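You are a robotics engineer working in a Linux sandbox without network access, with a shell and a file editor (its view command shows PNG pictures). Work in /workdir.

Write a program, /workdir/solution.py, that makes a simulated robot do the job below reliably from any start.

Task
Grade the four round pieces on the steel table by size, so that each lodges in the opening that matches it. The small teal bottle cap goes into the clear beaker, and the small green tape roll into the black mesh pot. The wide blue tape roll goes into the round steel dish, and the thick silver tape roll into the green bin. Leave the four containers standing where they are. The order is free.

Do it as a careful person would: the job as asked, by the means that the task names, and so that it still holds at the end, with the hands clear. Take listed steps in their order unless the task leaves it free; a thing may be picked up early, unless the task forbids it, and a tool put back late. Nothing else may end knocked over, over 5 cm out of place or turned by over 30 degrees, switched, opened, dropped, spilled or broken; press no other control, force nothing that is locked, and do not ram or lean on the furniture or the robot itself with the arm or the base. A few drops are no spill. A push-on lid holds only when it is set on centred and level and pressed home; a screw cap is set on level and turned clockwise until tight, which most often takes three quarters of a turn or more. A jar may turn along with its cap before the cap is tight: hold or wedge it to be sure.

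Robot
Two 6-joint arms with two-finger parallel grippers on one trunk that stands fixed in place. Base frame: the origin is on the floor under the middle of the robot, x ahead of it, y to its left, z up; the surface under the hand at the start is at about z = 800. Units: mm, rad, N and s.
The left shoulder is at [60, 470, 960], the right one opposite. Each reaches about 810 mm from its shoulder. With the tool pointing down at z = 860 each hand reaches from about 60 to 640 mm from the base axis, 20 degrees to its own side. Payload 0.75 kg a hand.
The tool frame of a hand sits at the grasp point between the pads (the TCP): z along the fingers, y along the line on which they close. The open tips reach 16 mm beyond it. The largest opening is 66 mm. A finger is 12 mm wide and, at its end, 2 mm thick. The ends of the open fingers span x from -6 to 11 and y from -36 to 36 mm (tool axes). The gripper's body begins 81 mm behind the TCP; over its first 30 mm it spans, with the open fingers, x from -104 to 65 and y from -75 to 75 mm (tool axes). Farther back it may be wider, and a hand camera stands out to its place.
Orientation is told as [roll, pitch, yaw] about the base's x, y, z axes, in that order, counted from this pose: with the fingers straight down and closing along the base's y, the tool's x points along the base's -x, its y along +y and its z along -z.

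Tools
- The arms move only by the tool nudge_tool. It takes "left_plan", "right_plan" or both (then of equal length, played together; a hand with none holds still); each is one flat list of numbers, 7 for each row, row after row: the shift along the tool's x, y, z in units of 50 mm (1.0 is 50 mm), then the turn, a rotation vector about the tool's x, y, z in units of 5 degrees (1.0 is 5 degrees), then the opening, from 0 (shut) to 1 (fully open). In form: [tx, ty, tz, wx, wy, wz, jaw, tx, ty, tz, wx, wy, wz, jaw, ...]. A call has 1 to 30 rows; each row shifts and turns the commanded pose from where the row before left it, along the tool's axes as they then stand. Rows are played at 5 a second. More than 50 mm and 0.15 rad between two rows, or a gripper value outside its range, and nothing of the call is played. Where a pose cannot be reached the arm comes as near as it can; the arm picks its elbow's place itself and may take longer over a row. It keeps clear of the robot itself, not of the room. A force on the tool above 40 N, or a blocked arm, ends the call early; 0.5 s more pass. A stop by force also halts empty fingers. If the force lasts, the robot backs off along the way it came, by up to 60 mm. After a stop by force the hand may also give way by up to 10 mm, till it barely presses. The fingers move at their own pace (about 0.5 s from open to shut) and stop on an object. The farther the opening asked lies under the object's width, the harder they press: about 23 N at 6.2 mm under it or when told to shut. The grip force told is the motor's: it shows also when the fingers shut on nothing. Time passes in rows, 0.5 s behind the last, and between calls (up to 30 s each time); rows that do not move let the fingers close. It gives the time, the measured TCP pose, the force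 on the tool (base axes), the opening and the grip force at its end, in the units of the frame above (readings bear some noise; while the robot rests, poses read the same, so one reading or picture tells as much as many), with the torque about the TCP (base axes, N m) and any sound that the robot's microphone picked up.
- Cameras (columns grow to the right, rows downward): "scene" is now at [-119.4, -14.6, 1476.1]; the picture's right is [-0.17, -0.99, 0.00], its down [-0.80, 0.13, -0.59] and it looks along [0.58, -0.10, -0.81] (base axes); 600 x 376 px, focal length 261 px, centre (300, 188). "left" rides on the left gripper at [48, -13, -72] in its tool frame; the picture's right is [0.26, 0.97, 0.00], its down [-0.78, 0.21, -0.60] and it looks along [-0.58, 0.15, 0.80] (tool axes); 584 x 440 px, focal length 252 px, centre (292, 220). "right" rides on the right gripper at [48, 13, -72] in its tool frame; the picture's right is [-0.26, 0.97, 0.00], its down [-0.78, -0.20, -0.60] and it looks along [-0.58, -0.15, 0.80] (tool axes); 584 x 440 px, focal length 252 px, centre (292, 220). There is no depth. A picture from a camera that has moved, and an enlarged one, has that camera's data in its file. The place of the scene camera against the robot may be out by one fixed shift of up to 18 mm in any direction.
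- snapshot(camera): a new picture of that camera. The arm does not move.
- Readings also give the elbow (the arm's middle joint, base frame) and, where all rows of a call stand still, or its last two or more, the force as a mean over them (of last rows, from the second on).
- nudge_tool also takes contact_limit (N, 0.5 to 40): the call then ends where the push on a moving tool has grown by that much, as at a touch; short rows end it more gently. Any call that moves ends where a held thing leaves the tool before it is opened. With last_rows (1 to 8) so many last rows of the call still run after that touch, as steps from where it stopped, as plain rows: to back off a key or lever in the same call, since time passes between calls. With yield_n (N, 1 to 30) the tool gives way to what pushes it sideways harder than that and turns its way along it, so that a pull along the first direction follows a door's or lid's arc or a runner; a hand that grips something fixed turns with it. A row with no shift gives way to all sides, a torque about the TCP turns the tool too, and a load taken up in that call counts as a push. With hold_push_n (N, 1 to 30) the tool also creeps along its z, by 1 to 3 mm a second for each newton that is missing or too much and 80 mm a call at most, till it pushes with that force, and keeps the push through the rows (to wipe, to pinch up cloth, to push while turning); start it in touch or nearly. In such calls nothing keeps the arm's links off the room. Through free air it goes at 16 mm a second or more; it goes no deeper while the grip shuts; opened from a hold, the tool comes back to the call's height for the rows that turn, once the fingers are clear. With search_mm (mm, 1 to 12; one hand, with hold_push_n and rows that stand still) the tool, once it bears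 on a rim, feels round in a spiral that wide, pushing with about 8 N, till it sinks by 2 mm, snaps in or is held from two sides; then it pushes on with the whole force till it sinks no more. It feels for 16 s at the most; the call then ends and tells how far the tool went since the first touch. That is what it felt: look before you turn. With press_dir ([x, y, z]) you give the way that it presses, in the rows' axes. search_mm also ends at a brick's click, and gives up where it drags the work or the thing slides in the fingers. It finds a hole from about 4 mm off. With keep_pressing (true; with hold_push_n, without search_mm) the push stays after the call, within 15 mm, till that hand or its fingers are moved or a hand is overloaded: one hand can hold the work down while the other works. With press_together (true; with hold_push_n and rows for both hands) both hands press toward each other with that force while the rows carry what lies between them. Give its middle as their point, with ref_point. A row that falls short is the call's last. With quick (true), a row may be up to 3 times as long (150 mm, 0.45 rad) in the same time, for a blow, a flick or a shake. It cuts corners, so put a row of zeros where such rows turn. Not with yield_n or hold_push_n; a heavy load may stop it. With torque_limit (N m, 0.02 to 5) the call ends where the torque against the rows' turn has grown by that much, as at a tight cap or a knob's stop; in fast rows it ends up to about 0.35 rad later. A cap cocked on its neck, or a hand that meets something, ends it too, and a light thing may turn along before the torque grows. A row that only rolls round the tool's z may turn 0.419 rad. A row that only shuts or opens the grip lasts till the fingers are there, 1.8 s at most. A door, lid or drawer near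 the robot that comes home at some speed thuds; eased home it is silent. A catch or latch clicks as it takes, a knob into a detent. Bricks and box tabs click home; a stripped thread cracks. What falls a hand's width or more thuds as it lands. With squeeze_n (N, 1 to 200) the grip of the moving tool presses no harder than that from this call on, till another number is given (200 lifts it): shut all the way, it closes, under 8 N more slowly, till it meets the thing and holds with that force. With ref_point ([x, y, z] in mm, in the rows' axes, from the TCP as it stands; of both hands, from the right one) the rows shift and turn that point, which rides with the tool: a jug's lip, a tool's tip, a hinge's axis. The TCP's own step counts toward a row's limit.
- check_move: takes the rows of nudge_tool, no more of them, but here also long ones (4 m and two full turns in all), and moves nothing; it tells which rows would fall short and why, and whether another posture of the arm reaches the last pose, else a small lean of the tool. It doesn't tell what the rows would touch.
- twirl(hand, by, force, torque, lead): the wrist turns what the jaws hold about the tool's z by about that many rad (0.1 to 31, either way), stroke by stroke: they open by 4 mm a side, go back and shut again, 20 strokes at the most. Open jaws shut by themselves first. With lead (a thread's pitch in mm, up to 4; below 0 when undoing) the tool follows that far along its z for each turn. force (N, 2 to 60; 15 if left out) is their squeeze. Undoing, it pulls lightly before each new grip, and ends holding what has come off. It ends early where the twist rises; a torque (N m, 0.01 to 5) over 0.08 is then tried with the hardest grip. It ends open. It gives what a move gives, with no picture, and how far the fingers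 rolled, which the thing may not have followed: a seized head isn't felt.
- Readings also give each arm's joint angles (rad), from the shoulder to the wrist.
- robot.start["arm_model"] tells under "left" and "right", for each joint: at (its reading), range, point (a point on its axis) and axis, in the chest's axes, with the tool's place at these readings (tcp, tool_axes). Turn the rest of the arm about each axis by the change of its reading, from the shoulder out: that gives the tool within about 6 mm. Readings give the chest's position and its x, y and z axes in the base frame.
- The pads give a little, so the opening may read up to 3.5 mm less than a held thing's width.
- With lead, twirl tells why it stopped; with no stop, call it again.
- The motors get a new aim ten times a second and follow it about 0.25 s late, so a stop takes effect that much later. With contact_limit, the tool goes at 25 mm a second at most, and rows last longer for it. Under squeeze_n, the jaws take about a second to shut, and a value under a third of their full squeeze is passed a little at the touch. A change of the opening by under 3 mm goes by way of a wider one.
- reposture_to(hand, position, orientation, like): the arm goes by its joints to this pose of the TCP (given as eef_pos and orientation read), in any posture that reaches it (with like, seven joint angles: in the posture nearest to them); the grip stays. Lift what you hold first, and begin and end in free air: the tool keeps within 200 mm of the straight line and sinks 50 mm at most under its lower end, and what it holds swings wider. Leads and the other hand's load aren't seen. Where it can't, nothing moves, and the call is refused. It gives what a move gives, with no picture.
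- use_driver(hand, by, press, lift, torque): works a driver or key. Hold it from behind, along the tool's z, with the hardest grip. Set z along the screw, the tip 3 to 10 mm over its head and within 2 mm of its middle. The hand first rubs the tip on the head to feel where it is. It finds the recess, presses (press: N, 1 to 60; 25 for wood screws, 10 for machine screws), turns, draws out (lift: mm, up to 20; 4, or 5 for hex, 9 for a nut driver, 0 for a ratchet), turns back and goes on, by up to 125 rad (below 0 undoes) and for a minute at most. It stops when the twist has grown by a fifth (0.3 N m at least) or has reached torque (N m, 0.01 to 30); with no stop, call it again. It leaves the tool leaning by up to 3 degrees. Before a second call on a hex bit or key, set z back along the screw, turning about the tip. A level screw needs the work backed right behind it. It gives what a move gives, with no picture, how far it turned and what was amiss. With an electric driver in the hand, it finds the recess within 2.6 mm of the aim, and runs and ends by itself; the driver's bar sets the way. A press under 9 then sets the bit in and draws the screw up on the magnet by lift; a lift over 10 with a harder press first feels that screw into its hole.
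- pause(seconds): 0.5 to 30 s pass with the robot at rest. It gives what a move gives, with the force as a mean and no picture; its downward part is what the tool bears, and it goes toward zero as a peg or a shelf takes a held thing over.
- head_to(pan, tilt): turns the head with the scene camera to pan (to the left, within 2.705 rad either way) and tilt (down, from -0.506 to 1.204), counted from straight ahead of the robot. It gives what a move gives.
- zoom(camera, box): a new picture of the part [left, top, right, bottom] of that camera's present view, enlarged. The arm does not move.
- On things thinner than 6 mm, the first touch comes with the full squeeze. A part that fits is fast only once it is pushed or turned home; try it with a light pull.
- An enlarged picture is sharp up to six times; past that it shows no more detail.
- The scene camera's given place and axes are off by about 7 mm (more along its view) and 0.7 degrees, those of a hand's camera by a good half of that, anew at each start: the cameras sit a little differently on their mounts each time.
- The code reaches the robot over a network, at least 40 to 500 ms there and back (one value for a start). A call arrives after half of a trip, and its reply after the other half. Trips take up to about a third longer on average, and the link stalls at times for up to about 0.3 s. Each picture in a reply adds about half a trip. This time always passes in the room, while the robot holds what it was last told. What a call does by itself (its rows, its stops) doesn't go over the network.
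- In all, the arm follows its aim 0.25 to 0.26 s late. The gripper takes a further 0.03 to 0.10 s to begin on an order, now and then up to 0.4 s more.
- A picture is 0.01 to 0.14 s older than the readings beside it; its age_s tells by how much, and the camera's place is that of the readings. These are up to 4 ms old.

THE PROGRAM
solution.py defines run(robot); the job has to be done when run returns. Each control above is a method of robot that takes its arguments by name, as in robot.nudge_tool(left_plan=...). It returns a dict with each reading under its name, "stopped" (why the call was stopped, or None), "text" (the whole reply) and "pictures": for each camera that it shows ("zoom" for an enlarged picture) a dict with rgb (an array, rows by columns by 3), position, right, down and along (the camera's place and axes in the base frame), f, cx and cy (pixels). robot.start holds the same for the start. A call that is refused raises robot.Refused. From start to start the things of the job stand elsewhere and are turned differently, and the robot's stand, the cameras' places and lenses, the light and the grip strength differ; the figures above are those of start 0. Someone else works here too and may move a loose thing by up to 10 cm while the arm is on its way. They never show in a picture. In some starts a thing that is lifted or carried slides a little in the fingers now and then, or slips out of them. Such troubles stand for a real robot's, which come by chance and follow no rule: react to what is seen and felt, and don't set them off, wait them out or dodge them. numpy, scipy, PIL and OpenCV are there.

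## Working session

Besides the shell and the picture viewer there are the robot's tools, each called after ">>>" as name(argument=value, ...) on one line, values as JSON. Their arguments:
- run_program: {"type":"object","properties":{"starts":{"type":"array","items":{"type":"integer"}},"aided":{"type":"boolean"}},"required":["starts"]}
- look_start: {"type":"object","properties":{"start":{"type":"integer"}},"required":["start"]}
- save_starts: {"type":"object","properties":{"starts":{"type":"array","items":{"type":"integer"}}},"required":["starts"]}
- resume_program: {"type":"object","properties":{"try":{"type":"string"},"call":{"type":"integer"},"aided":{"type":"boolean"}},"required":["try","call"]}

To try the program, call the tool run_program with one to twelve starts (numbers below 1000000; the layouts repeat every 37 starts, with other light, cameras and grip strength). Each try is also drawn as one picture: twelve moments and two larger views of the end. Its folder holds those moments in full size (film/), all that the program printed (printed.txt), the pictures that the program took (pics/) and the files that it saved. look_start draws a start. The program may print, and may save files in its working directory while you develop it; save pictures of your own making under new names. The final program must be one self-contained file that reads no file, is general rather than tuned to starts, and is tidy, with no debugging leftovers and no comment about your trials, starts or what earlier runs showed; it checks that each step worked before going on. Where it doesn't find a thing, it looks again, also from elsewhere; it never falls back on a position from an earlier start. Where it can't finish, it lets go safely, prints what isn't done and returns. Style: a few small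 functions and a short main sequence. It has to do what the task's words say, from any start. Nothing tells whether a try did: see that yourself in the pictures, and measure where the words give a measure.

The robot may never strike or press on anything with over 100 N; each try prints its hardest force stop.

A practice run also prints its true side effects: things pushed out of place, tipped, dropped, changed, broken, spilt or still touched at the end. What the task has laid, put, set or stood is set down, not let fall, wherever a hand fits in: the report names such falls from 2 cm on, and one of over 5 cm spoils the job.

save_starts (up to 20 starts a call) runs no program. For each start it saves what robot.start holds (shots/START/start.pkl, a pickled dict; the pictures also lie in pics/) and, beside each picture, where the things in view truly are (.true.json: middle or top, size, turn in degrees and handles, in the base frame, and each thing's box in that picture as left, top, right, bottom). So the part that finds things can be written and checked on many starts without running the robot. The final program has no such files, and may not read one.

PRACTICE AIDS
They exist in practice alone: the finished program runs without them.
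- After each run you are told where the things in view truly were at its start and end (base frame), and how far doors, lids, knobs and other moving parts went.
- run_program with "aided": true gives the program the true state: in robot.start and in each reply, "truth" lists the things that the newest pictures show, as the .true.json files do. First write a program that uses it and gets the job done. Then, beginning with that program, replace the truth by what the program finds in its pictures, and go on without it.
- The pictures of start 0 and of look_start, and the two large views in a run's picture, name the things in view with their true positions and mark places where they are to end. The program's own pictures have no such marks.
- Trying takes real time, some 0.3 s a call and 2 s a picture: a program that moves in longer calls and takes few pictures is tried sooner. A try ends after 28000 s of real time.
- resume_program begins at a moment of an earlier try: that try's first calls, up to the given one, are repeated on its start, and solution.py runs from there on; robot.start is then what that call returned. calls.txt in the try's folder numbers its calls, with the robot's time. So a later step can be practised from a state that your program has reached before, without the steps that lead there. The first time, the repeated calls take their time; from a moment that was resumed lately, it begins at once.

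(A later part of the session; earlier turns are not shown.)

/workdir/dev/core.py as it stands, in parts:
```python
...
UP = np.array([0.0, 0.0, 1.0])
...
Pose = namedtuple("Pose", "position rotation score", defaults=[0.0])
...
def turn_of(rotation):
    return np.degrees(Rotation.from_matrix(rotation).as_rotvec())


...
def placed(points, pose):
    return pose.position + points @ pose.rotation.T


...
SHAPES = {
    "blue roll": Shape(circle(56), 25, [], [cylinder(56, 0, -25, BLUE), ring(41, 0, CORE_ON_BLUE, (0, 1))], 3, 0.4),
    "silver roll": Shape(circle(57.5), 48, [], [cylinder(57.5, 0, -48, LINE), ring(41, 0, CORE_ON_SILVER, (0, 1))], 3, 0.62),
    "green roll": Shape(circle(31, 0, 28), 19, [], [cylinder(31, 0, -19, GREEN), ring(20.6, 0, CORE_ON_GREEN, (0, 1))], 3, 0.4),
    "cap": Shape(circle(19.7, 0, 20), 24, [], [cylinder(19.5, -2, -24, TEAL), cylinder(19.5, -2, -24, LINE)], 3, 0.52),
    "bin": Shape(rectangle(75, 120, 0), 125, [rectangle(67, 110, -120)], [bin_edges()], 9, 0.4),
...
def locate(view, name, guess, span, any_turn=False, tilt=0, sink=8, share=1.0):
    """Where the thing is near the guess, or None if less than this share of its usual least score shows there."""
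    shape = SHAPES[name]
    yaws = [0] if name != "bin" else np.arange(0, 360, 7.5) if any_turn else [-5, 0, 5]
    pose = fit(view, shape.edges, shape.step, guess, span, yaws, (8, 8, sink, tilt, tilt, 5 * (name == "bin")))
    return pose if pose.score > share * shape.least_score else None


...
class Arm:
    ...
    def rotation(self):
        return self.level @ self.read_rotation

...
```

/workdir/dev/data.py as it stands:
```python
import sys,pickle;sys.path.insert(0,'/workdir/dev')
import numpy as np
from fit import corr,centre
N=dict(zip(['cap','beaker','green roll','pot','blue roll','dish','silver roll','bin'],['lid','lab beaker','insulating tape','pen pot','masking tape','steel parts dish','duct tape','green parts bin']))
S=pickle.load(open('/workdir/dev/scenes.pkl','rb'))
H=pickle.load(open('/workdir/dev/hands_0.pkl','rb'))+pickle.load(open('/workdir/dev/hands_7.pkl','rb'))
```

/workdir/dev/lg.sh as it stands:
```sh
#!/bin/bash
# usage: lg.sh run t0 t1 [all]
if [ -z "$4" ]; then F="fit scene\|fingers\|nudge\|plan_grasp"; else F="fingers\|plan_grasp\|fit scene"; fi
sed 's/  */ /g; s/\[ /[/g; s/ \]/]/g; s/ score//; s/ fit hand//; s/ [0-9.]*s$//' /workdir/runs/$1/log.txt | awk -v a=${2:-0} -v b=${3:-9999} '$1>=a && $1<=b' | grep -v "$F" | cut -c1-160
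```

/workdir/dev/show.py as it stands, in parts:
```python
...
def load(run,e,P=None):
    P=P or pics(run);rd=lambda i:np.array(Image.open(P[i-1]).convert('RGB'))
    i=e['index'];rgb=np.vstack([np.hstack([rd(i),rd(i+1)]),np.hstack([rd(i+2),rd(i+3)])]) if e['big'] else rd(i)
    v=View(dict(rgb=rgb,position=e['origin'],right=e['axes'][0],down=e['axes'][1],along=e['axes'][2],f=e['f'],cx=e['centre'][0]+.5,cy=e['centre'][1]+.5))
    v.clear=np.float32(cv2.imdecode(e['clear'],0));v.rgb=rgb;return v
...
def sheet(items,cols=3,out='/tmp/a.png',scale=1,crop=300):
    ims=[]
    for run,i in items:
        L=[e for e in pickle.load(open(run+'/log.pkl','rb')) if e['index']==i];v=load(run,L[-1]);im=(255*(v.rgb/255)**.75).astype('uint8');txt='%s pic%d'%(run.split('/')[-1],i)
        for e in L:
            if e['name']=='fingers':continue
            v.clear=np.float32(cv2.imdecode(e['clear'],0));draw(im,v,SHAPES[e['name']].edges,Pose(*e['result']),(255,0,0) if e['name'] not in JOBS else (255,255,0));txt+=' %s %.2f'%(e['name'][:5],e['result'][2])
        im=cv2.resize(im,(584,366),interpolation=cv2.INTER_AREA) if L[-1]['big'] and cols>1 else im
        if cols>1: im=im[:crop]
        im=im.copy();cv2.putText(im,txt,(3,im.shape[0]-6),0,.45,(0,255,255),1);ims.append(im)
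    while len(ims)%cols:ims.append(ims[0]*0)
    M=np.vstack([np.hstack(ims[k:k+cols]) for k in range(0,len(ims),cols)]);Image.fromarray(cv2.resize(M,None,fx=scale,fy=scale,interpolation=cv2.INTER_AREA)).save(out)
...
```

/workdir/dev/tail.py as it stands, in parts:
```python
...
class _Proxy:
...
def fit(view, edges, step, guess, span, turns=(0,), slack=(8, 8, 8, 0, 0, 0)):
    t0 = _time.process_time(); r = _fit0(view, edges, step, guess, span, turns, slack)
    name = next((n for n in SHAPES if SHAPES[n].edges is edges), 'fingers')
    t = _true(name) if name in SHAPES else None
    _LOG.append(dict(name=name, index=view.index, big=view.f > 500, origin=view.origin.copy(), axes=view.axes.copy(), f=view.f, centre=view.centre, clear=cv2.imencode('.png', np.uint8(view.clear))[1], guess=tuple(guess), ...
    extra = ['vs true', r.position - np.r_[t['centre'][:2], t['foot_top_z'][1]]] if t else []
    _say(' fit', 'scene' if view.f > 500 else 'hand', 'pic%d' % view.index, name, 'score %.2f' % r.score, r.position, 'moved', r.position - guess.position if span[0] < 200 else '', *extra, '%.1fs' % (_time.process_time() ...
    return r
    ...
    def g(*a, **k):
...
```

View /tmp/a.png

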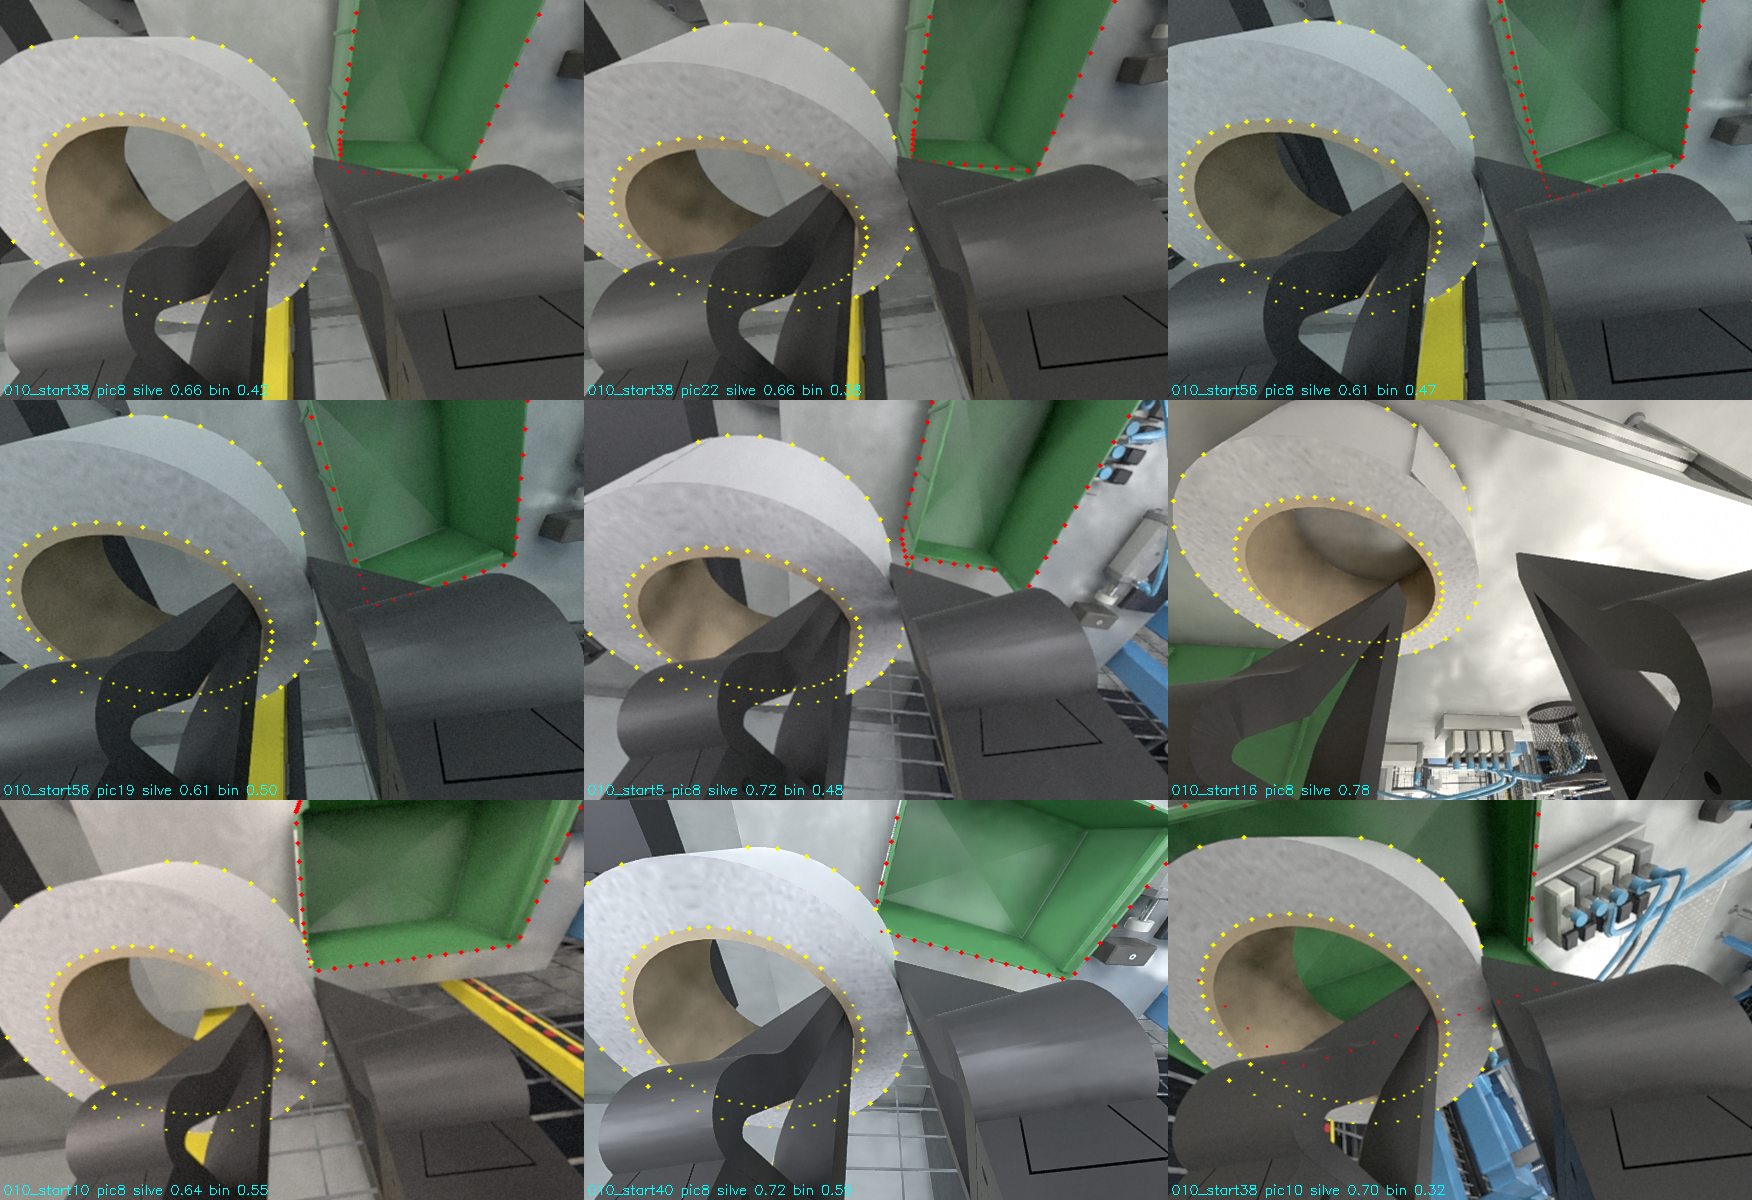

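```bash
cd /workdir/dev; cat > t_far.py <<'EOF'
import pickle,sys,glob
from show import *
from data import N
np.set_printoptions(suppress=True,linewidth=200)
name,load_=sys.argv[1],sys.argv[2]
for run in sorted(glob.glob('/workdir/runs/0*_*')):
    if run.split('/')[-1][:3] not in ('006','007','010'): continue
    L=pickle.load(open(run+'/log.pkl','rb'))
    for e in [e for e in L if e['name']==name and not e['big'] and e['span'][0]==48][:1]:
        v=load(run,e);T={t['name']:t for t in e['truth']}
        held=[h for h in L if h['index']==e['index'] and h['name']==load_][0]
        hp=Pose(*held['result']);he=placed(-SHAPES[load_].height/2*UP,hp)-T[N[load_]]['centre']
        true=np.r_[T[N[name]]['centre'][:2],T[N[name]]['foot_top_z'][1]];g=Pose(*e['guess']);line='%12s held err %s guess %s |'%(run.split('/')[-1],he.round(),(g.position-true).round())
        for zs,tilt,sink in ((24,5,8),(0,0,2),(0,1.5,2),(0,3,3)):
            f=locate(v,name,g,(48,48,zs),tilt=tilt,sink=sink,share=0)
            R=g.rotation@f.rotation.T;p=v.origin+R@(f.position-v.origin)
            line+=' %.2f %s %s |'%(f.score,(p-true).round(),turn_of(R).round())
        print(line.replace('.]',']').replace('. ',' ').replace('  ',' '))
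EOF
python t_far.py bin "silver roll"; python t_far.py dish "blue roll"; ./lg.sh 010_start16 60 200 | cut -c1-140
```

```text
 007_start10 held err [ 2 0 -1] guess [-5 -4 -0] | 0.43 [ 18 -36 -52] [-9 1 -2] | 0.41 [ -2 -13 -1] [ 0 0 -2] | 0.42 [-2 -7 0] [ 1 0 -2] | 0.43 [-3 2 4] [ 3 0 -2] |
 007_start16 held err [-6 -2 4] guess [-9 7 2] | 0.46 [11 -3 2] [-1 -1 3] | 0.45 [5 2 3] [0 0 4] | 0.46 [ 9 -2 2] [-1 -1 3] | 0.46 [ 9 -3 1] [-1 -1 3] |
 007_start5 held err [0 1 2] guess [-7 5 2] | 0.54 [ 6 -12 -7] [-2 -1 -3] | 0.51 [-1 -4 1] [ 0 0 -3] | 0.51 [ 7 -12 -4] [-2 -1 -3] | 0.52 [ -1 -12 -6] [-2 0 -3] |
 007_start6 held err [-3 -1 1] guess [0 1 2] | 0.56 [ 8 -2 0] [-1 -1 1] | 0.54 [2 7 1] [0 0 2] | 0.55 [10 4 3] [-0 -1 1] | 0.55 [16 -3 4] [-1 -2 1] |
 010_start10 held err [-1 -1 -1] guess [-5 -5 -0] | 0.55 [ -8 -21 -5] [-2 0 -3] | 0.52 [-6 -5 -4] [ 0 0 -3] | 0.52 [-2 -8 -1] [-1 -1 -2] | 0.53 [ -1 -11 -2] [-1 -1 -2] |
 010_start16 held err [1 5 1] guess [-10  6  2] | 0.44 [23 16 9] [ 1 -3 4] | 0.40 [4 9 4] [0 0 4] | 0.41 [ 9 22 3] [ 2 -1 4] | 0.43 [20 17 9] [ 1 -3 4] |
 010_start38 held err [-2 -1 0] guess [ 0 -7 0] | 0.42 [-23  3 -35] [ 2 6 -4] | 0.39 [-4 13 2] [ 0 0 -3] | 0.40 [ 3 24 3] [ 2 -1 -2] | 0.41 [ 4 26 4] [ 2 -1 -2] |
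 010_start40 held err [-1 8 1] guess [ 1 -0 0] | 0.59 [-1 -2 -4] [-1 1 3] | 0.58 [ 4 3 -1] [0 0 3] | 0.58 [ 3 2 -1] [-0 0 3] | 0.58 [ 3 -1 -1] [-1 0 3] |
 010_start5 held err [-0 -0 2] guess [-6 3 2] | 0.48 [17 10 8] [ 1 -3 -2] | 0.46 [-5 4 3] [ 0 0 -3] | 0.47 [2 5 5] [ 0 -1 -3] | 0.47 [10 8 7] [ 1 -2 -2] |
 010_start56 held err [ 2 -3 -0] guess [-7 -7 -1] | 0.47 [ -2 -21 -22] [-1 3 -1] | 0.41 [ -1 -13  2] [ 0 0 -2] | 0.44 [9 2 4] [ 2 -1 -0] | 0.45 [11 5 4] [ 2 -2 0] |
 007_start10 held err [-1 -1 2] guess [ 1 -6 1] | 0.89 [-5 -2 5] [-1 0 0] | 0.86 [-2 1 -1] [0 0 0] | 0.89 [-6 -2 3] [-1 0 0] | 0.89 [-5 -2 4] [-1 0 0] |
 007_start16 held err [-1 1 5] guess [-7 -3 2] | 1.00 [-6 3 5] [-1 2 0] | 0.83 [2 4 4] [0 0 0] | 0.91 [-4 3 -3] [0 2 0] | 0.92 [-4 3 -2] [-0 2 0] |
 007_start5 held err [ 3 -0 1] guess [2 8 1] | 0.91 [ 4  6 -16] [ 1 -1 0] | 0.80 [-6 7 -5] [0 0 0] | 0.84 [-15  2  4] [-2 2 0] | 0.86 [-15  1  3] [-2 2 0] |
 007_start6 held err [ 2 -1 2] guess [ 2 -1 1] | 0.91 [-6 -1 1] [-2 1 0] | 0.84 [-3 6 -2] [0 0 0] | 0.92 [-5 0 4] [-2 0 0] | 0.91 [-3 0 3] [-1 -0 0] |
 010_start10 held err [-0 -2 1] guess [ 1 -6 1] | 1.10 [-12 -7 -4] [-2 2 0] | 1.02 [-1 1 3] [0 0 0] | 1.08 [-11 -6 -3] [-1 2 0] | 1.09 [-12 -8 -3] [-2 2 0] |
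 010_start16 held err [-0 -4 1] guess [-7 -2 2] | 1.03 [-2 -7 11] [0 0 0] | 0.90 [ 1 -9 9] [0 0 0] | 0.89 [ -1 -16 -3] [-2 2 0] | 0.91 [ -0 -17 -1] [-2 1 0] |
 010_start38 held err [-1 -3 2] guess [ 3 -4 3] | 1.06 [-11 -3  2] [1 2 0] | 0.95 [ 2 -6 7] [0 0 0] | 0.87 [ 4 -5 3] [-0 -0 0] | 0.87 [ 5 -4 4] [ 0 -0 0] |
 010_start40 held err [-5 -3 3] guess [-10 -7  4] | 1.05 [-7 0 5] [1 0 0] | 1.03 [-6 -4 6] [0 0 0] | 1.04 [-8 1 4] [1 0 0] | 1.05 [-8 1 5] [1 0 0] |
 010_start5 held err [ 2 4 -0] guess [2 8 1] | 1.02 [-15 -12 -5] [-1 3 0] | 0.92 [-0 -6 3] [0 0 0] | 1.00 [-12 -14 -3] [-2 3 0] | 1.02 [-14 -12 -5] [-1 3 0] |
 010_start56 held err [4 7 1] guess [-1 10 -1] | 1.08 [-11 -7 -5] [-2 2 0] | 1.02 [-3 -0 -1] [0 0 0] | 1.07 [-9 -7 -2] [-1 1 0] | 1.05 [-4 -6 -1] [-1 0 0] |
 60.5 #36 pic16 silver roll 0.70 [599.6 -434.5 991.8] moved [0. 0. -0.] vs true [-0.4 3.5 -0.2]
 60.5 #36 pic16 bin 0.24 [594.5 -413.2 931.8] moved [-4.3 -14.9 0.] vs true [0.5 11.8 6.8]
 60.5 #40 homed bin goal [620.6 -391.7 858.5] off [0.6 0.3 -129.2]
 60.5 #40 CHECK bin grip [0.1 -46.9 -6.5] want [2.1 -34.9 -93.1] believed [1.6 -35.2 36.] ERROR [4.4 22.2 5.]
 83.3 #51 let_go
 92.0 #55 survey
 92.0 #59 look_for silver roll
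106.4 #62 pic25 silver roll 0.79 [605.3 -435.9 862.8] moved [24. -27.4 14.8] vs true [5.3 2.1 10.8]
112.1 #64 plan left 46.2 lean 45.0
112.1 #64 pick blue roll
112.1 #64 first_sight blue roll
117.0 #67 pic26 blue roll 0.72 [440.2 225.7 827.5] moved [-4.1 -7.7 2.5] vs true [-0.8 -7.3 2.5]
117.0 #67 shift [-4.2 -4.3 2.] skew [1.1 0.6 0.] mount [-5. -0.5 7.2]
117.0 #67 plan left 45.4 lean 45.0
117.0 #67 home_in blue roll
128.0 #73 pic27 blue roll 0.59 [434.5 229.7 822.9] moved [-5.7 0.7 -4.] vs true [-6.5 -3.3 -2.1]
130.5 #75 pic28 blue roll 0.08 [434.3 248. 827.3] moved [-0.2 18.3 4.3] vs true [-71.7 21. 2.3]
130.5 #75 SETBACK home_in the blue roll is no longer under the hand
130.5 #75 SETBACK pick the blue roll is no longer under the hand
137.8 #78 survey
137.8 #82 plan left 46.2 lean 45.0
137.8 #82 pick blue roll
137.8 #82 first_sight blue roll
150.3 #84 pic33 blue roll 0.72 [505.1 224.1 827.2] moved [1.7 0.7 0.2] vs true [-0.9 -2.9 2.2]
150.3 #84 shift [-2.3 -3.3 2.2] skew [1.2 0.6 0.] mount [-5. -0.4 7.2]
150.3 #84 plan left 46.8 lean 45.0
150.3 #84 home_in blue roll
162.9 #91 pic34 blue roll 0.62 [509.8 233.4 826.6] moved [4.4 9. -0.5] vs true [3.8 6.4 1.6]
165.5 #93 pic35 blue roll 0.65 [509.1 233.6 825.7] moved [-0.7 0.1 -0.9] vs true [3.1 6.6 0.7]
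165.5 #93 homed blue roll goal [462. 237.6 825.3] off [-0.8 -0.1 -29.6]
175.1 #98 place
175.1 #98 first_sight dish
182.1 #101 pic36 blue roll 0.54 [466.3 215.7 1025.1] moved [-1.6 -3.7 1.1] vs true [1.3 4.7 -46.9]
182.1 #101 pic36 dish 1.03 [709. 116.9 854.1] moved [5.7 -6.9 9.9] vs true [-1. -9.1 12.1]
182.1 #101 shift [2.9 -9.5 11.2] skew [1.3 0.9 0.] mount [-5. -0.4 7.1]
182.1 #101 home_in dish
190.6 #105 pic37 blue roll 0.45 [706.9 123.7 940.1] moved [-0.1 -0. 0.1] vs true [-1.1 10.7 -30.9]
190.6 #105 pic37 dish 0.14 [713.1 137.7 853.3] moved [4.6 20.1 0.1] vs true [3.1 11.7 11.3]
196.9 #112 pic42 blue roll 0.44 [703.8 124.9 910.8] moved [-0.2 -0. 0.1] vs true [-1.2 10.9 -31.2]
196.9 #112 pic42 dish 0.15 [720.5 110.4 853.1] moved [11.9 -7.2 -0.1] vs true [10.5 -15.6 11.1]
196.9 #116 homed dish goal [677.2 92. 886.8] off [1.5 0.6 -38.8]
196.9 #116 CHECK dish grip [0.2 46.1 1.9] want [-2.3 2.3 7.5] believed [-3.9 1.8 46.3] ERROR [-2.1 -13.8 4.7]
```

```bash
cd /workdir/dev; for r in 5 16 10 40; do ./lg.sh 010_start$r 30 66 | grep " bin \|CHECK" | cut -c1-130; done; ./lg.sh 010_start40 120 190 | grep -i "green roll" | head -12 | cut -c1-130; python - <<'EOF'
from show import *
R='/workdir/runs/010_start'
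sheet([(R+'16',10),(R+'16',11),(R+'16',16),(R+'5',9),(R+'5',10),(R+'10',10),(R+'40',10),(R+'56',10),(R+'16',42)],3,crop=330)
EOF
```

```text
 38.8 #23 pic8 bin 0.48 [522.5 -242.8 925.3] moved [7.7 8.7 -1.9] vs true [1.5 11.2 0.3]
 43.2 #26 pic9 bin 0.44 [523.3 -253.1 930.] moved [-8.1 -7.5 -0.7] vs true [2.3 0.9 5.]
 45.0 #28 pic10 bin 0.43 [522.2 -251.5 928.7] moved [-1.2 1.6 -1.3] vs true [1.2 2.5 3.7]
 46.9 #30 pic11 bin 0.41 [522.7 -250.1 926.8] moved [0.5 1.4 -1.9] vs true [1.7 3.9 1.8]
 46.9 #30 homed bin goal [538.1 -241.6 851.5] off [1.3 -0.3 -129.9]
 46.9 #30 CHECK bin grip [-0.5 -46.4 -4.9] want [-0.7 -35. -95.2] believed [-1.9 -34.7 34.7] ERROR [1.9 1.7 0.3]
 47.4 #25 pic9 bin 0.44 [600.3 -424. 926.9] moved [16.7 -5.2 0.1] vs true [6.3 1. 1.9]
 52.9 #28 pic10 bin 0.30 [598.7 -398.4 931.8] moved [-8. 13.7 -0.1] vs true [4.7 26.6 6.8]
 55.4 #30 pic11 bin 0.25 [597.2 -385. 932.3] moved [-1.6 13.3 0.5] vs true [3.2 40. 7.3]
 60.5 #36 pic16 bin 0.24 [594.5 -413.2 931.8] moved [-4.3 -14.9 0.] vs true [0.5 11.8 6.8]
 60.5 #40 homed bin goal [620.6 -391.7 858.5] off [0.6 0.3 -129.2]
 60.5 #40 CHECK bin grip [0.1 -46.9 -6.5] want [2.1 -34.9 -93.1] believed [1.6 -35.2 36.] ERROR [4.4 22.2 5.]
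 40.2 #22 pic8 bin 0.55 [620.7 -351. 918.6] moved [2.2 3.7 -6.1] vs true [-3.3 -1. -6.4]
 48.6 #25 pic9 bin 0.46 [628. -353.3 917.3] moved [7.8 10.8 -0.2] vs true [4. -3.3 -7.7]
 51.9 #28 pic10 bin 0.38 [628.1 -352.6 918.7] moved [0.2 0.8 1.4] vs true [4.1 -2.6 -6.3]
 51.9 #28 homed bin goal [581.1 -341.4 846.4] off [-1.9 -1. -123.8]
 51.9 #28 CHECK bin grip [4.3 -47.3 -8.] want [0. 3.2 -88.3] believed [2. 4.3 35.7] ERROR [2. -2.3 -5.7]
 34.0 #23 pic8 bin 0.59 [572.5 -349.9 922.8] moved [0.2 -3.9 -2.7] vs true [1.5 -3.9 -2.2]
 41.7 #27 pic9 bin 0.37 [573.1 -348.9 921.7] moved [2.9 -2.7 0.4] vs true [2.1 -2.9 -3.3]
 43.4 #29 pic10 bin 0.34 [573.3 -348.9 922.] moved [0.2 -0.1 0.2] vs true [2.3 -2.9 -3.]
 43.4 #29 homed bin goal [533.2 -326.5 849.7] off [-1. 0.8 -126.8]
 43.4 #29 CHECK bin grip [1.3 -47. -6.8] want [-0.7 -3.1 -89.4] believed [0.3 -3.8 37.3] ERROR [1.7 -3.2 -4.3]
131.6 #87 pic26 green roll 0.68 [370.8 -212. 816.2] moved [2.6 0.7 0.8] vs true [0.8 0. -2.8]
131.6 #87 home_in green roll
138.2 #92 pic27 green roll 0.07 [388.8 -207.1 824.2] moved [18. 4.9 8.] vs true [17.8 52.9 5.2]
138.2 #92 SETBACK home_in the green roll is no longer under the hand
138.2 #92 SETBACK pick the green roll is no longer under the hand
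142.7 #98 pick green roll
142.7 #98 first_sight green roll
154.2 #101 pic32 green roll 0.68 [372.8 -298.1 817.] moved [-0.4 -0.3 0.8] vs true [0.8 -1.1 -2.]
154.2 #101 home_in green roll
161.1 #106 pic33 green roll 0.66 [372.9 -297.2 819.1] moved [0.1 0.9 2.1] vs true [0.9 -0.2 0.1]
162.7 #108 pic34 green roll 0.64 [372.8 -296.5 819.] moved [-0.1 0.7 -0.1] vs true [0.8 0.5 0.]
162.7 #108 homed green roll goal [358.9 -276.2 822.] off [-0.3 0.4 -23.5]
```

View /tmp/a.png

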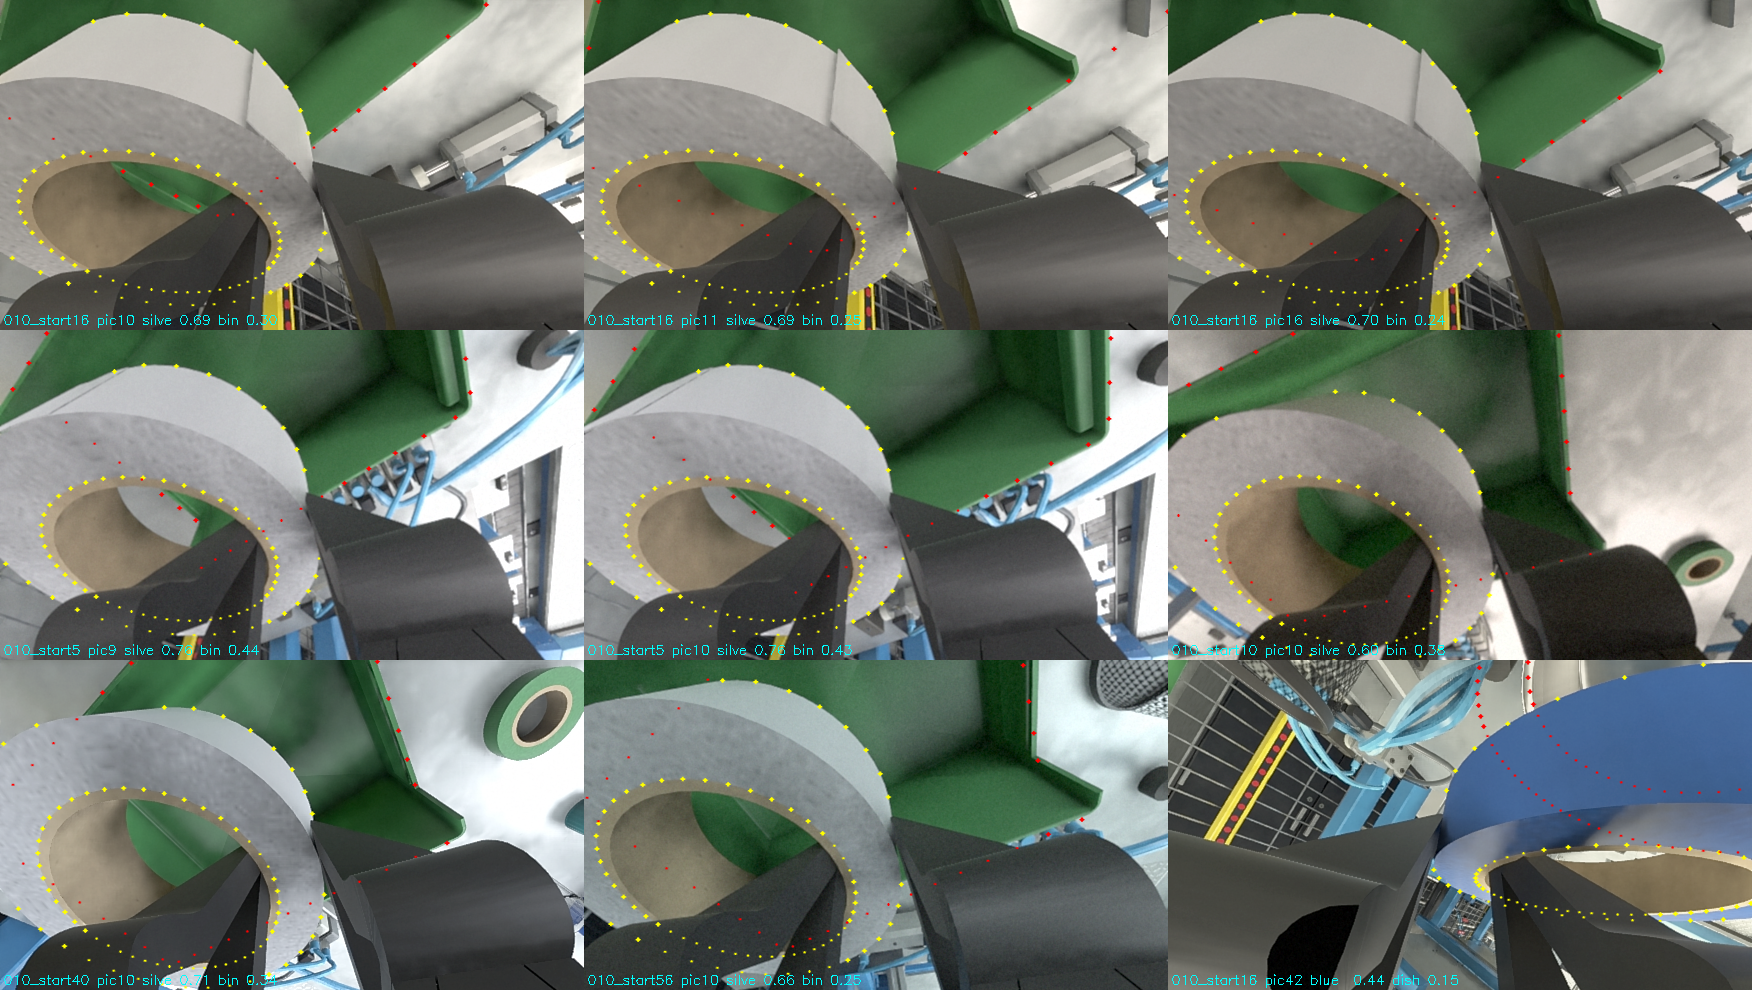

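```bash
cd /workdir; wc -l dev/core.py; sed -n 1,330p dev/core.py
```

```text
790 dev/core.py
"""Sorts the four round pieces on the table into their containers.

Things are found by fitting models of their edges to pictures: all over the table with the scene camera, then with a
hand camera while the hand comes down. Hand poses are chosen on a height map of the table. Lengths are in mm. The
origin of a thing is the middle of its top.
"""
from collections import namedtuple
from contextlib import suppress

import cv2
import numpy as np
from scipy.optimize import minimize
from scipy.spatial.transform import Rotation

TABLE = 800.0
TABLE_MIDDLE, TABLE_SPAN = np.array([490.0, -100.0]), (300, 530)
FENCE = -530.0  # the fence on the right is beyond this y, and beyond all things
CRUISE = 965.0  # the lowest point of a travelling hand and its load
FULL_OPENING = 66.0
WRIST = 200.0  # from the TCP back to the wrist's middle
BLOCKED_FORCE = 15.0
PARTLY = 0.7  # the share of its least score that a half hidden thing has to show
TRIES = 5
UP = np.array([0.0, 0.0, 1.0])
FINGERS_DOWN = np.diag([-1.0, 1.0, -1.0])

Pose = namedtuple("Pose", "position rotation score", defaults=[0.0])
Edge = namedtuple("Edge", "points tangents face other look")
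Shape = namedtuple("Shape", "outline height hollow edges step least_score")
Job = namedtuple("Job", "container grip_radius grip_width grip_depth")

JOBS = {
    "silver roll": Job("bin", 48, 19, 22),
    "blue roll": Job("dish", 47, 17.5, 16),
    "green roll": Job("pot", 24.3, 14, 13),
    "cap": Job("beaker", 0, 39, 15),
}


class Setback(Exception):
    """A step did not work out; the table has to be looked over again."""


class Missing(Exception):
    """Neither the scene camera nor the hands find a thing."""


# ---------------------------------------------------------------- geometry

def turn(degrees):
    return Rotation.from_rotvec(np.radians(degrees)).as_matrix()


def turn_of(rotation):
    return np.degrees(Rotation.from_matrix(rotation).as_rotvec())


def hand_rotation(yaw, lean, toward):
    """Fingers down and turned by yaw, then leaned so that they point toward that bearing (degrees)."""
    return turn(lean * turn(toward * UP) @ [0, -1, 0]) @ turn(yaw * UP) @ FINGERS_DOWN


def placed(points, pose):
    return pose.position + points @ pose.rotation.T


def circle(radius, z=0.0, count=48):
    angle = np.arange(count) * 2 * np.pi / count
    return np.c_[radius * np.cos(angle), radius * np.sin(angle), np.full(count, z)]


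def rectangle(x, y, z):
    return np.array([(x, y, z), (-x, y, z), (-x, -y, z), (x, -y, z)], float)


def lattice(*axes):
    return np.stack(np.meshgrid(*axes), -1).reshape(-1, len(axes))


# ---------------------------------------------------------------- models of the things and the hand

# How an edge looks. Colours are steps in log(red / green) and log(blue / green), from outside to inside.
LINE, DARK, TEAL = ("line", 0), ("dark", 0), ("teal", 0)
GREEN, BLUE = ("colour", (-0.52, -0.48)), ("colour", (-0.24, 0.45))
CORE_ON_SILVER, CORE_ON_GREEN, CORE_ON_BLUE = ("colour", (0.12, -0.18)), ("colour", (0.64, 0.3)), ("colour", (0.36, -0.63))


def ring(radius, z, look, face=(0, 0), other=(0, 0), count=48):
    """A round edge that shows where just one of its two faces does; these are given as (outward, upward)."""
    out = circle(1, 0, count)
    normals = [a * out + b * UP for a, b in (face, other)]
    return Edge(circle(radius, z, count), np.cross(UP, out) * (face[1] * other[0] or 1), *normals, look)


def straight(start, end, face, other, look, spacing):
    """A straight edge that shows where just one of its two faces does; these are given by their normals."""
    run = np.subtract(end, start)
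    count = int(np.linalg.norm(run) / spacing)
    points = start + (np.arange(count)[:, None] + 0.5) / count * run
    tangent = run * np.sign(run @ np.cross(face, other))
    return Edge(points, *(np.tile(vector, (count, 1)) for vector in (tangent, face, other)), look)


def joined(*edges):
    return Edge(*(np.concatenate(part) for part in list(zip(*edges))[:4]), edges[0].look)


def cylinder(radius, top, foot, look, side=1):
    """The outline of a cylinder, or with side -1 of a hole."""
    return joined(ring(radius, top, look, (0, 1), (side, 0), 32), ring(radius, foot, look, (0, -1), (side, 0), 32))


def flanks(radius, height):
    facets, ridges = circle(1, 0, 20), circle(radius, 0, 40)[1::2]
    return joined(*(straight(point, point - height * UP, face, other, LINE, 14)
                    for point, face, other in zip(ridges, facets, np.roll(facets, -1, 0))))


def bin_edges():
    back, front = (0, 1, -0.03), (0, -1, -0.06)
    edges = [((-74, 116, 0), (74, 116, 0), UP, back), ((-69, 112.5, -125), (69, 112.5, -125), -UP, back),
             ((-71, -120, -61.5), (71, -120, -61.5), UP, front), ((-69, -112.5, -125), (69, -112.5, -125), -UP, front)]
    for s in (-1, 1):
        side, top_back, top_front = (s, 0, -0.04), (74 * s, 116, 0), (74 * s, -120, 0)
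        foot_back, foot_front = (69 * s, 112.5, -125), (69 * s, -112.5, -125)
        edges += [(top_back, top_front, UP, side), (foot_back, foot_front, -UP, side),
                  (top_back, foot_back, back, side), (top_front, foot_front, front, side)]
    return joined(*(straight(*edge, GREEN, 18) for edge in edges))


# In the order of searching: what is found is left out of the picture for the fainter things after it.
SHAPES = {
    "blue roll": Shape(circle(56), 25, [], [cylinder(56, 0, -25, BLUE), ring(41, 0, CORE_ON_BLUE, (0, 1))], 3, 0.4),
    "silver roll": Shape(circle(57.5), 48, [], [cylinder(57.5, 0, -48, LINE), ring(41, 0, CORE_ON_SILVER, (0, 1))], 3, 0.62),
    "green roll": Shape(circle(31, 0, 28), 19, [], [cylinder(31, 0, -19, GREEN), ring(20.6, 0, CORE_ON_GREEN, (0, 1))], 3, 0.4),
    "cap": Shape(circle(19.7, 0, 20), 24, [], [cylinder(19.5, -2, -24, TEAL), cylinder(19.5, -2, -24, LINE)], 3, 0.52),
    "bin": Shape(rectangle(75, 120, 0), 125, [rectangle(67, 110, -120)], [bin_edges()], 9, 0.4),
    "dish": Shape(circle(74), 42, [circle(r, z) for r, z in ((72, -10), (68, -20), (63, -28))],
                  [joined(ring(73.3, -0.5, LINE, count=64), ring(63, -30, LINE, (-1, 0.3)), ring(64, -31, LINE, (1, -0.3)))],
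                  2.5, 0.5),
    "pot": Shape(circle(41), 98, [circle(37, -93)],
                 [cylinder(40, -0.5, -8, DARK), cylinder(40, -0.5, -8, LINE), cylinder(37.3, -1.2, -6.3, DARK, -1),
                  ring(39.5, -97, LINE, (0, -1), (1, 0), 32)], 2.5, 0.45),
    "beaker": Shape(circle(36), 94, [circle(32, -90)],
                    [ring(34.6, 0, ("dark line", 1.3)), ring(34.6, 0, LINE), flanks(34.6, 94)], 2, 0.45),
}


def is_wide(name):
    return name in JOBS and JOBS[name].grip_radius > 40


def hull(name):
    shape = SHAPES[name]
    return np.vstack([shape.outline, shape.outline - shape.height * UP])


def finger(opening, side, backs):
    """The corners of a finger's cross-sections so far back from its tip, in tool axes."""
    corners = []
    for back in backs:
        inner, outer = opening / 2 + 0.085 * back, opening / 2 + min(1.56 + 0.43 * back, 26)
        near, far = 8.9 + 0.2 * back, -0.8 - 0.33 * back
        corners += [(x, side * y, 16 - back) for x, y in ((near, outer), (near, inner), (far, inner), (far, outer))]
    return np.array(corners)


def finger_edges(opening):
    edges = []
    for side in (-1, 1):
        tip, root = finger(opening, side, [0]), finger(opening, side, [40])
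        edges += [(tip[0], root[0], (1, 0, 0), (0, side, 0.4)), (tip[2], root[2], (0, -side, 0), (-1, 0, 0.3)),
                  (tip[0], tip[2], (0, -side, 0), UP)]
    return [joined(*(straight(*edge, DARK, 2) for edge in edges))]


def fingers(opening):
    return np.vstack([finger(opening, side, range(0, 61, 3)) for side in (-1, 1)])


def hand_body(sign):
    """Points on the fingers' roots, their rail, the camera, the housing and the wrist, in tool axes."""
    return np.vstack([lattice([-30, 0, 27], [-36, 0, 36], [-50]),
                      lattice(np.linspace(-40, 25, 4), np.linspace(-77, 77, 9), [-78, -105]),
                      lattice([35, 62], -13 * sign + np.array([-13, 13]), [-70, -100]),
                      lattice([-120, -95, -67], [-22, 0, 22], [-88]), circle(45, -WRIST, 8)])


# ---------------------------------------------------------------- seeing

class View:
    """A picture with its camera: brightness and colour in logs, the way its edges run, and which parts count."""

    def __init__(self, picture):
        red, green, blue = np.moveaxis(np.log(picture["rgb"].astype(np.float32) + 10), 2, 0)
        self.shades = np.dstack([(red + green + blue) / 3, red - green, blue - green])
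        self.shades -= np.median(self.shades[::4, ::4], (0, 1))
        smooth = cv2.GaussianBlur(self.shades[..., 0], (0, 0), 0.6)
        across, down = cv2.Sobel(smooth, -1, 1, 0), cv2.Sobel(smooth, -1, 0, 1)
        energy = cv2.GaussianBlur(across ** 2 + down ** 2, (0, 0), 1.5)
        self.grain = np.dstack([across ** 2 - down ** 2, 2 * across * down]) / (energy + 3 * np.median(energy) + 1e-6)[..., None]
        self.clear, self.layers = np.ones_like(red), {}
        self.origin = np.array(picture["position"], float)
        self.axes = np.array([picture["right"], picture["down"], picture["along"]], float)
        self.f = float(picture["f"])
        self.centre = np.array([picture["cx"], picture["cy"]], np.float32) - 0.5

    def area(self, points):
        """The part of the picture within the outline of these points."""
        area, local = np.zeros_like(self.clear), (points - self.origin) @ self.axes.T
        if local[:, 2].max() > 5:
            outline = cv2.convexHull(np.int32(self.centre + self.f * local[:, :2] / np.maximum(local[:, 2:], 5)))
            cv2.fillConvexPoly(area, outline, 1)
        return area

    def hide(self, area):
        self.clear, self.layers = self.clear * (1 - cv2.dilate(area, np.ones((5, 5)))), {}

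    def hide_thing(self, name, pose):
        """Leaves a thing out of the picture, but not what shows through a roll."""
        bore = max(JOBS[name].grip_radius - JOBS[name].grip_width / 2, 0) if name in JOBS else 0
        top, foot = (self.area(placed(circle(bore, z), pose)) for z in (0, -SHAPES[name].height))
        self.hide(self.area(placed(hull(name), pose)) * (1 - top * foot))

    def blur_for(self, step, position):
        """The blur in pixels that suits a search in such steps at that place; prepares the layers with it."""
        blur = round(max(0.9, 0.4 * step * self.f / np.linalg.norm(position - self.origin)), 1)
        if blur not in self.layers:
            self.layers[blur] = [np.dstack([cv2.GaussianBlur(layer, (0, 0), blur), self.clear]) for layer in (self.shades, self.grain)]
        return float(blur)


def evidence(look, layers, u, v, du, dv, reach):
    """How strongly an edge of that look shows at (u, v) across (du, dv), and whether these spots are in view."""
    kind, value = look
    shades, grain = layers
    if kind == "line":
        on = cv2.remap(grain, u, v, cv2.INTER_LINEAR)
        return on[..., 0] * (du * du - dv * dv) + on[..., 1] * 2 * du * dv, on[..., 2] > 0.9
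    inside, outside = (cv2.remap(shades, u + k * du, v + k * dv, cv2.INTER_LINEAR) for k in (reach, -reach))
    step = inside - outside
    if kind == "colour":
        red, blue = np.float32(value / np.dot(value, value))
        along = step[..., 1] * red + step[..., 2] * blue
        strength = (along - abs(step[..., 1] * blue - step[..., 2] * red)) * (along < 2.2)
    elif kind == "teal":
        inner, outer = (np.maximum(-side[..., 1] - abs(side[..., 2]), 0) for side in (inside, outside))
        strength = 1.5 * inner / (1 + 5 * outer) - 1.5 * outer
    elif kind == "dark":
        strength = -step[..., 0]
    else:
        strength = 2 * (np.minimum(inside[..., 0], outside[..., 0]) - cv2.remap(shades, u, v, cv2.INTER_LINEAR)[..., 0])
    strength = np.maximum(strength, 0)
    return strength / (strength + 0.3), np.minimum(inside[..., 3], outside[..., 3]) > 0.9


def match(view, blur, edges, positions, rotation):
    """How well the picture shows these edges at each of the positions, from 0 to about 1."""
    places = np.float32((positions - view.origin) @ view.axes.T)
    total = seen = wanted = 0
    for edge in edges:
        points, tangents, face, other = (np.float32(part @ (view.axes @ rotation).T) for part in edge[:4])
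        side = np.float32(places @ face.T + (points * face).sum(1) <= 0) - (places @ other.T + (points * other).sum(1) < 0)
        depth = np.maximum(places[:, 2:] + points[:, 2], 5)
        x, y = (places[:, :1] + points[:, 0]) / depth, (places[:, 1:2] + points[:, 1]) / depth
        du, dv = tangents[:, 1] - y * tangents[:, 2], x * tangents[:, 2] - tangents[:, 0]
        unit = side / np.sqrt(du * du + dv * dv + 1e-9)
        reach = 2 * blur + (edge.look[1] / 2 * view.f / depth if edge.look[0] == "dark line" else 0)
        u, v = view.centre[0] + view.f * x, view.centre[1] + view.f * y
        strength, clear = evidence(edge.look, view.layers[blur], u, v, du * unit, dv * unit, reach)
        total += (abs(side) * clear * strength).sum(1)
        seen += (abs(side) * clear).sum(1)
        wanted += abs(side).sum(1)
    return total / (0.75 * seen + 0.25 * wanted + 1)


def refine(view, edges, step, start, slack):
    """The best pose near the start. Slack is the likely shift, and turn in degrees about the thing's own axes."""
    free = np.diag(slack)[np.flatnonzero(slack)]
    amounts, ways = np.zeros(len(free)), np.eye(len(free))
    ways[2, :3] = 2 * (start.position - view.origin) / np.linalg.norm(start.position - view.origin)

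    def moved(amounts):
        change = amounts @ free
        return start.position + change[:3], start.rotation @ turn(change[3:])

    def cost(amounts):
        position, rotation = moved(amounts)
        return 0.005 * amounts @ amounts - match(view, blur, edges, position[None], rotation)[0]

    for size in (step, step / 3):
        blur = view.blur_for(size, start.position)
        simplex = amounts + np.vstack([np.zeros(len(free)), ways * size / 8])
        result = minimize(cost, amounts, method="Nelder-Mead", options=dict(initial_simplex=simplex, xatol=0.01, fatol=1e-3))
        amounts = result.x
    return Pose(*moved(amounts), -result.fun)


def fit(view, edges, step, guess, span, yaws=(0,), slack=(8, 8, 8, 0, 0, 0)):
    """The best pose for the edges within span of the guess: a grid search with these yaws, then refining."""
    xs, ys, zs = (np.arange(-(reach // size), reach // size + 1) * size for reach, size in zip(span, (step, step, 1.5 * step)))
    blur, starts = view.blur_for(step, guess.position), []
    for yaw, z in lattice(yaws, zs):
        positions, rotation = guess.position + lattice(xs, ys, [z]), guess.rotation @ turn(yaw * UP)
        for part in np.array_split(positions, len(positions) // 2000 + 1):
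            scores = match(view, blur, edges, part, rotation)
            starts.append(Pose(part[scores.argmax()], rotation, scores.max()))
    starts.sort(key=lambda pose: -pose.score)
    return max((refine(view, edges, step, start, slack) for start in starts[:4]), key=lambda pose: pose.score)


def locate(view, name, guess, span, any_turn=False, tilt=0, sink=8, share=1.0):
    """Where the thing is near the guess, or None if less than this share of its usual least score shows there."""
    shape = SHAPES[name]
    yaws = [0] if name != "bin" else np.arange(0, 360, 7.5) if any_turn else [-5, 0, 5]
    pose = fit(view, shape.edges, shape.step, guess, span, yaws, (8, 8, sink, tilt, tilt, 5 * (name == "bin")))
    return pose if pose.score > share * shape.least_score else None


def standing(name, xy, rotation=np.eye(3)):
    return Pose(np.array([*xy[:2], TABLE + SHAPES[name].height]), rotation)


def scene_view(robot):
    """The middle of the scene camera's view, put together from four enlarged pictures."""
    whole = robot.start["pictures"]["scene"]
    height, width = np.array(whole["rgb"].shape[:2]) * whole["f"] / 900
    tiles = [[robot.zoom(camera="scene", box=[left, top, left + width, top + height])["pictures"]["zoom"]
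              for left in (whole["cx"] - width, whole["cx"])] for top in (whole["cy"] - height, whole["cy"])]
    return View(dict(tiles[0][0], rgb=np.vstack([np.hstack([tile["rgb"] for tile in row]) for row in tiles])))
```

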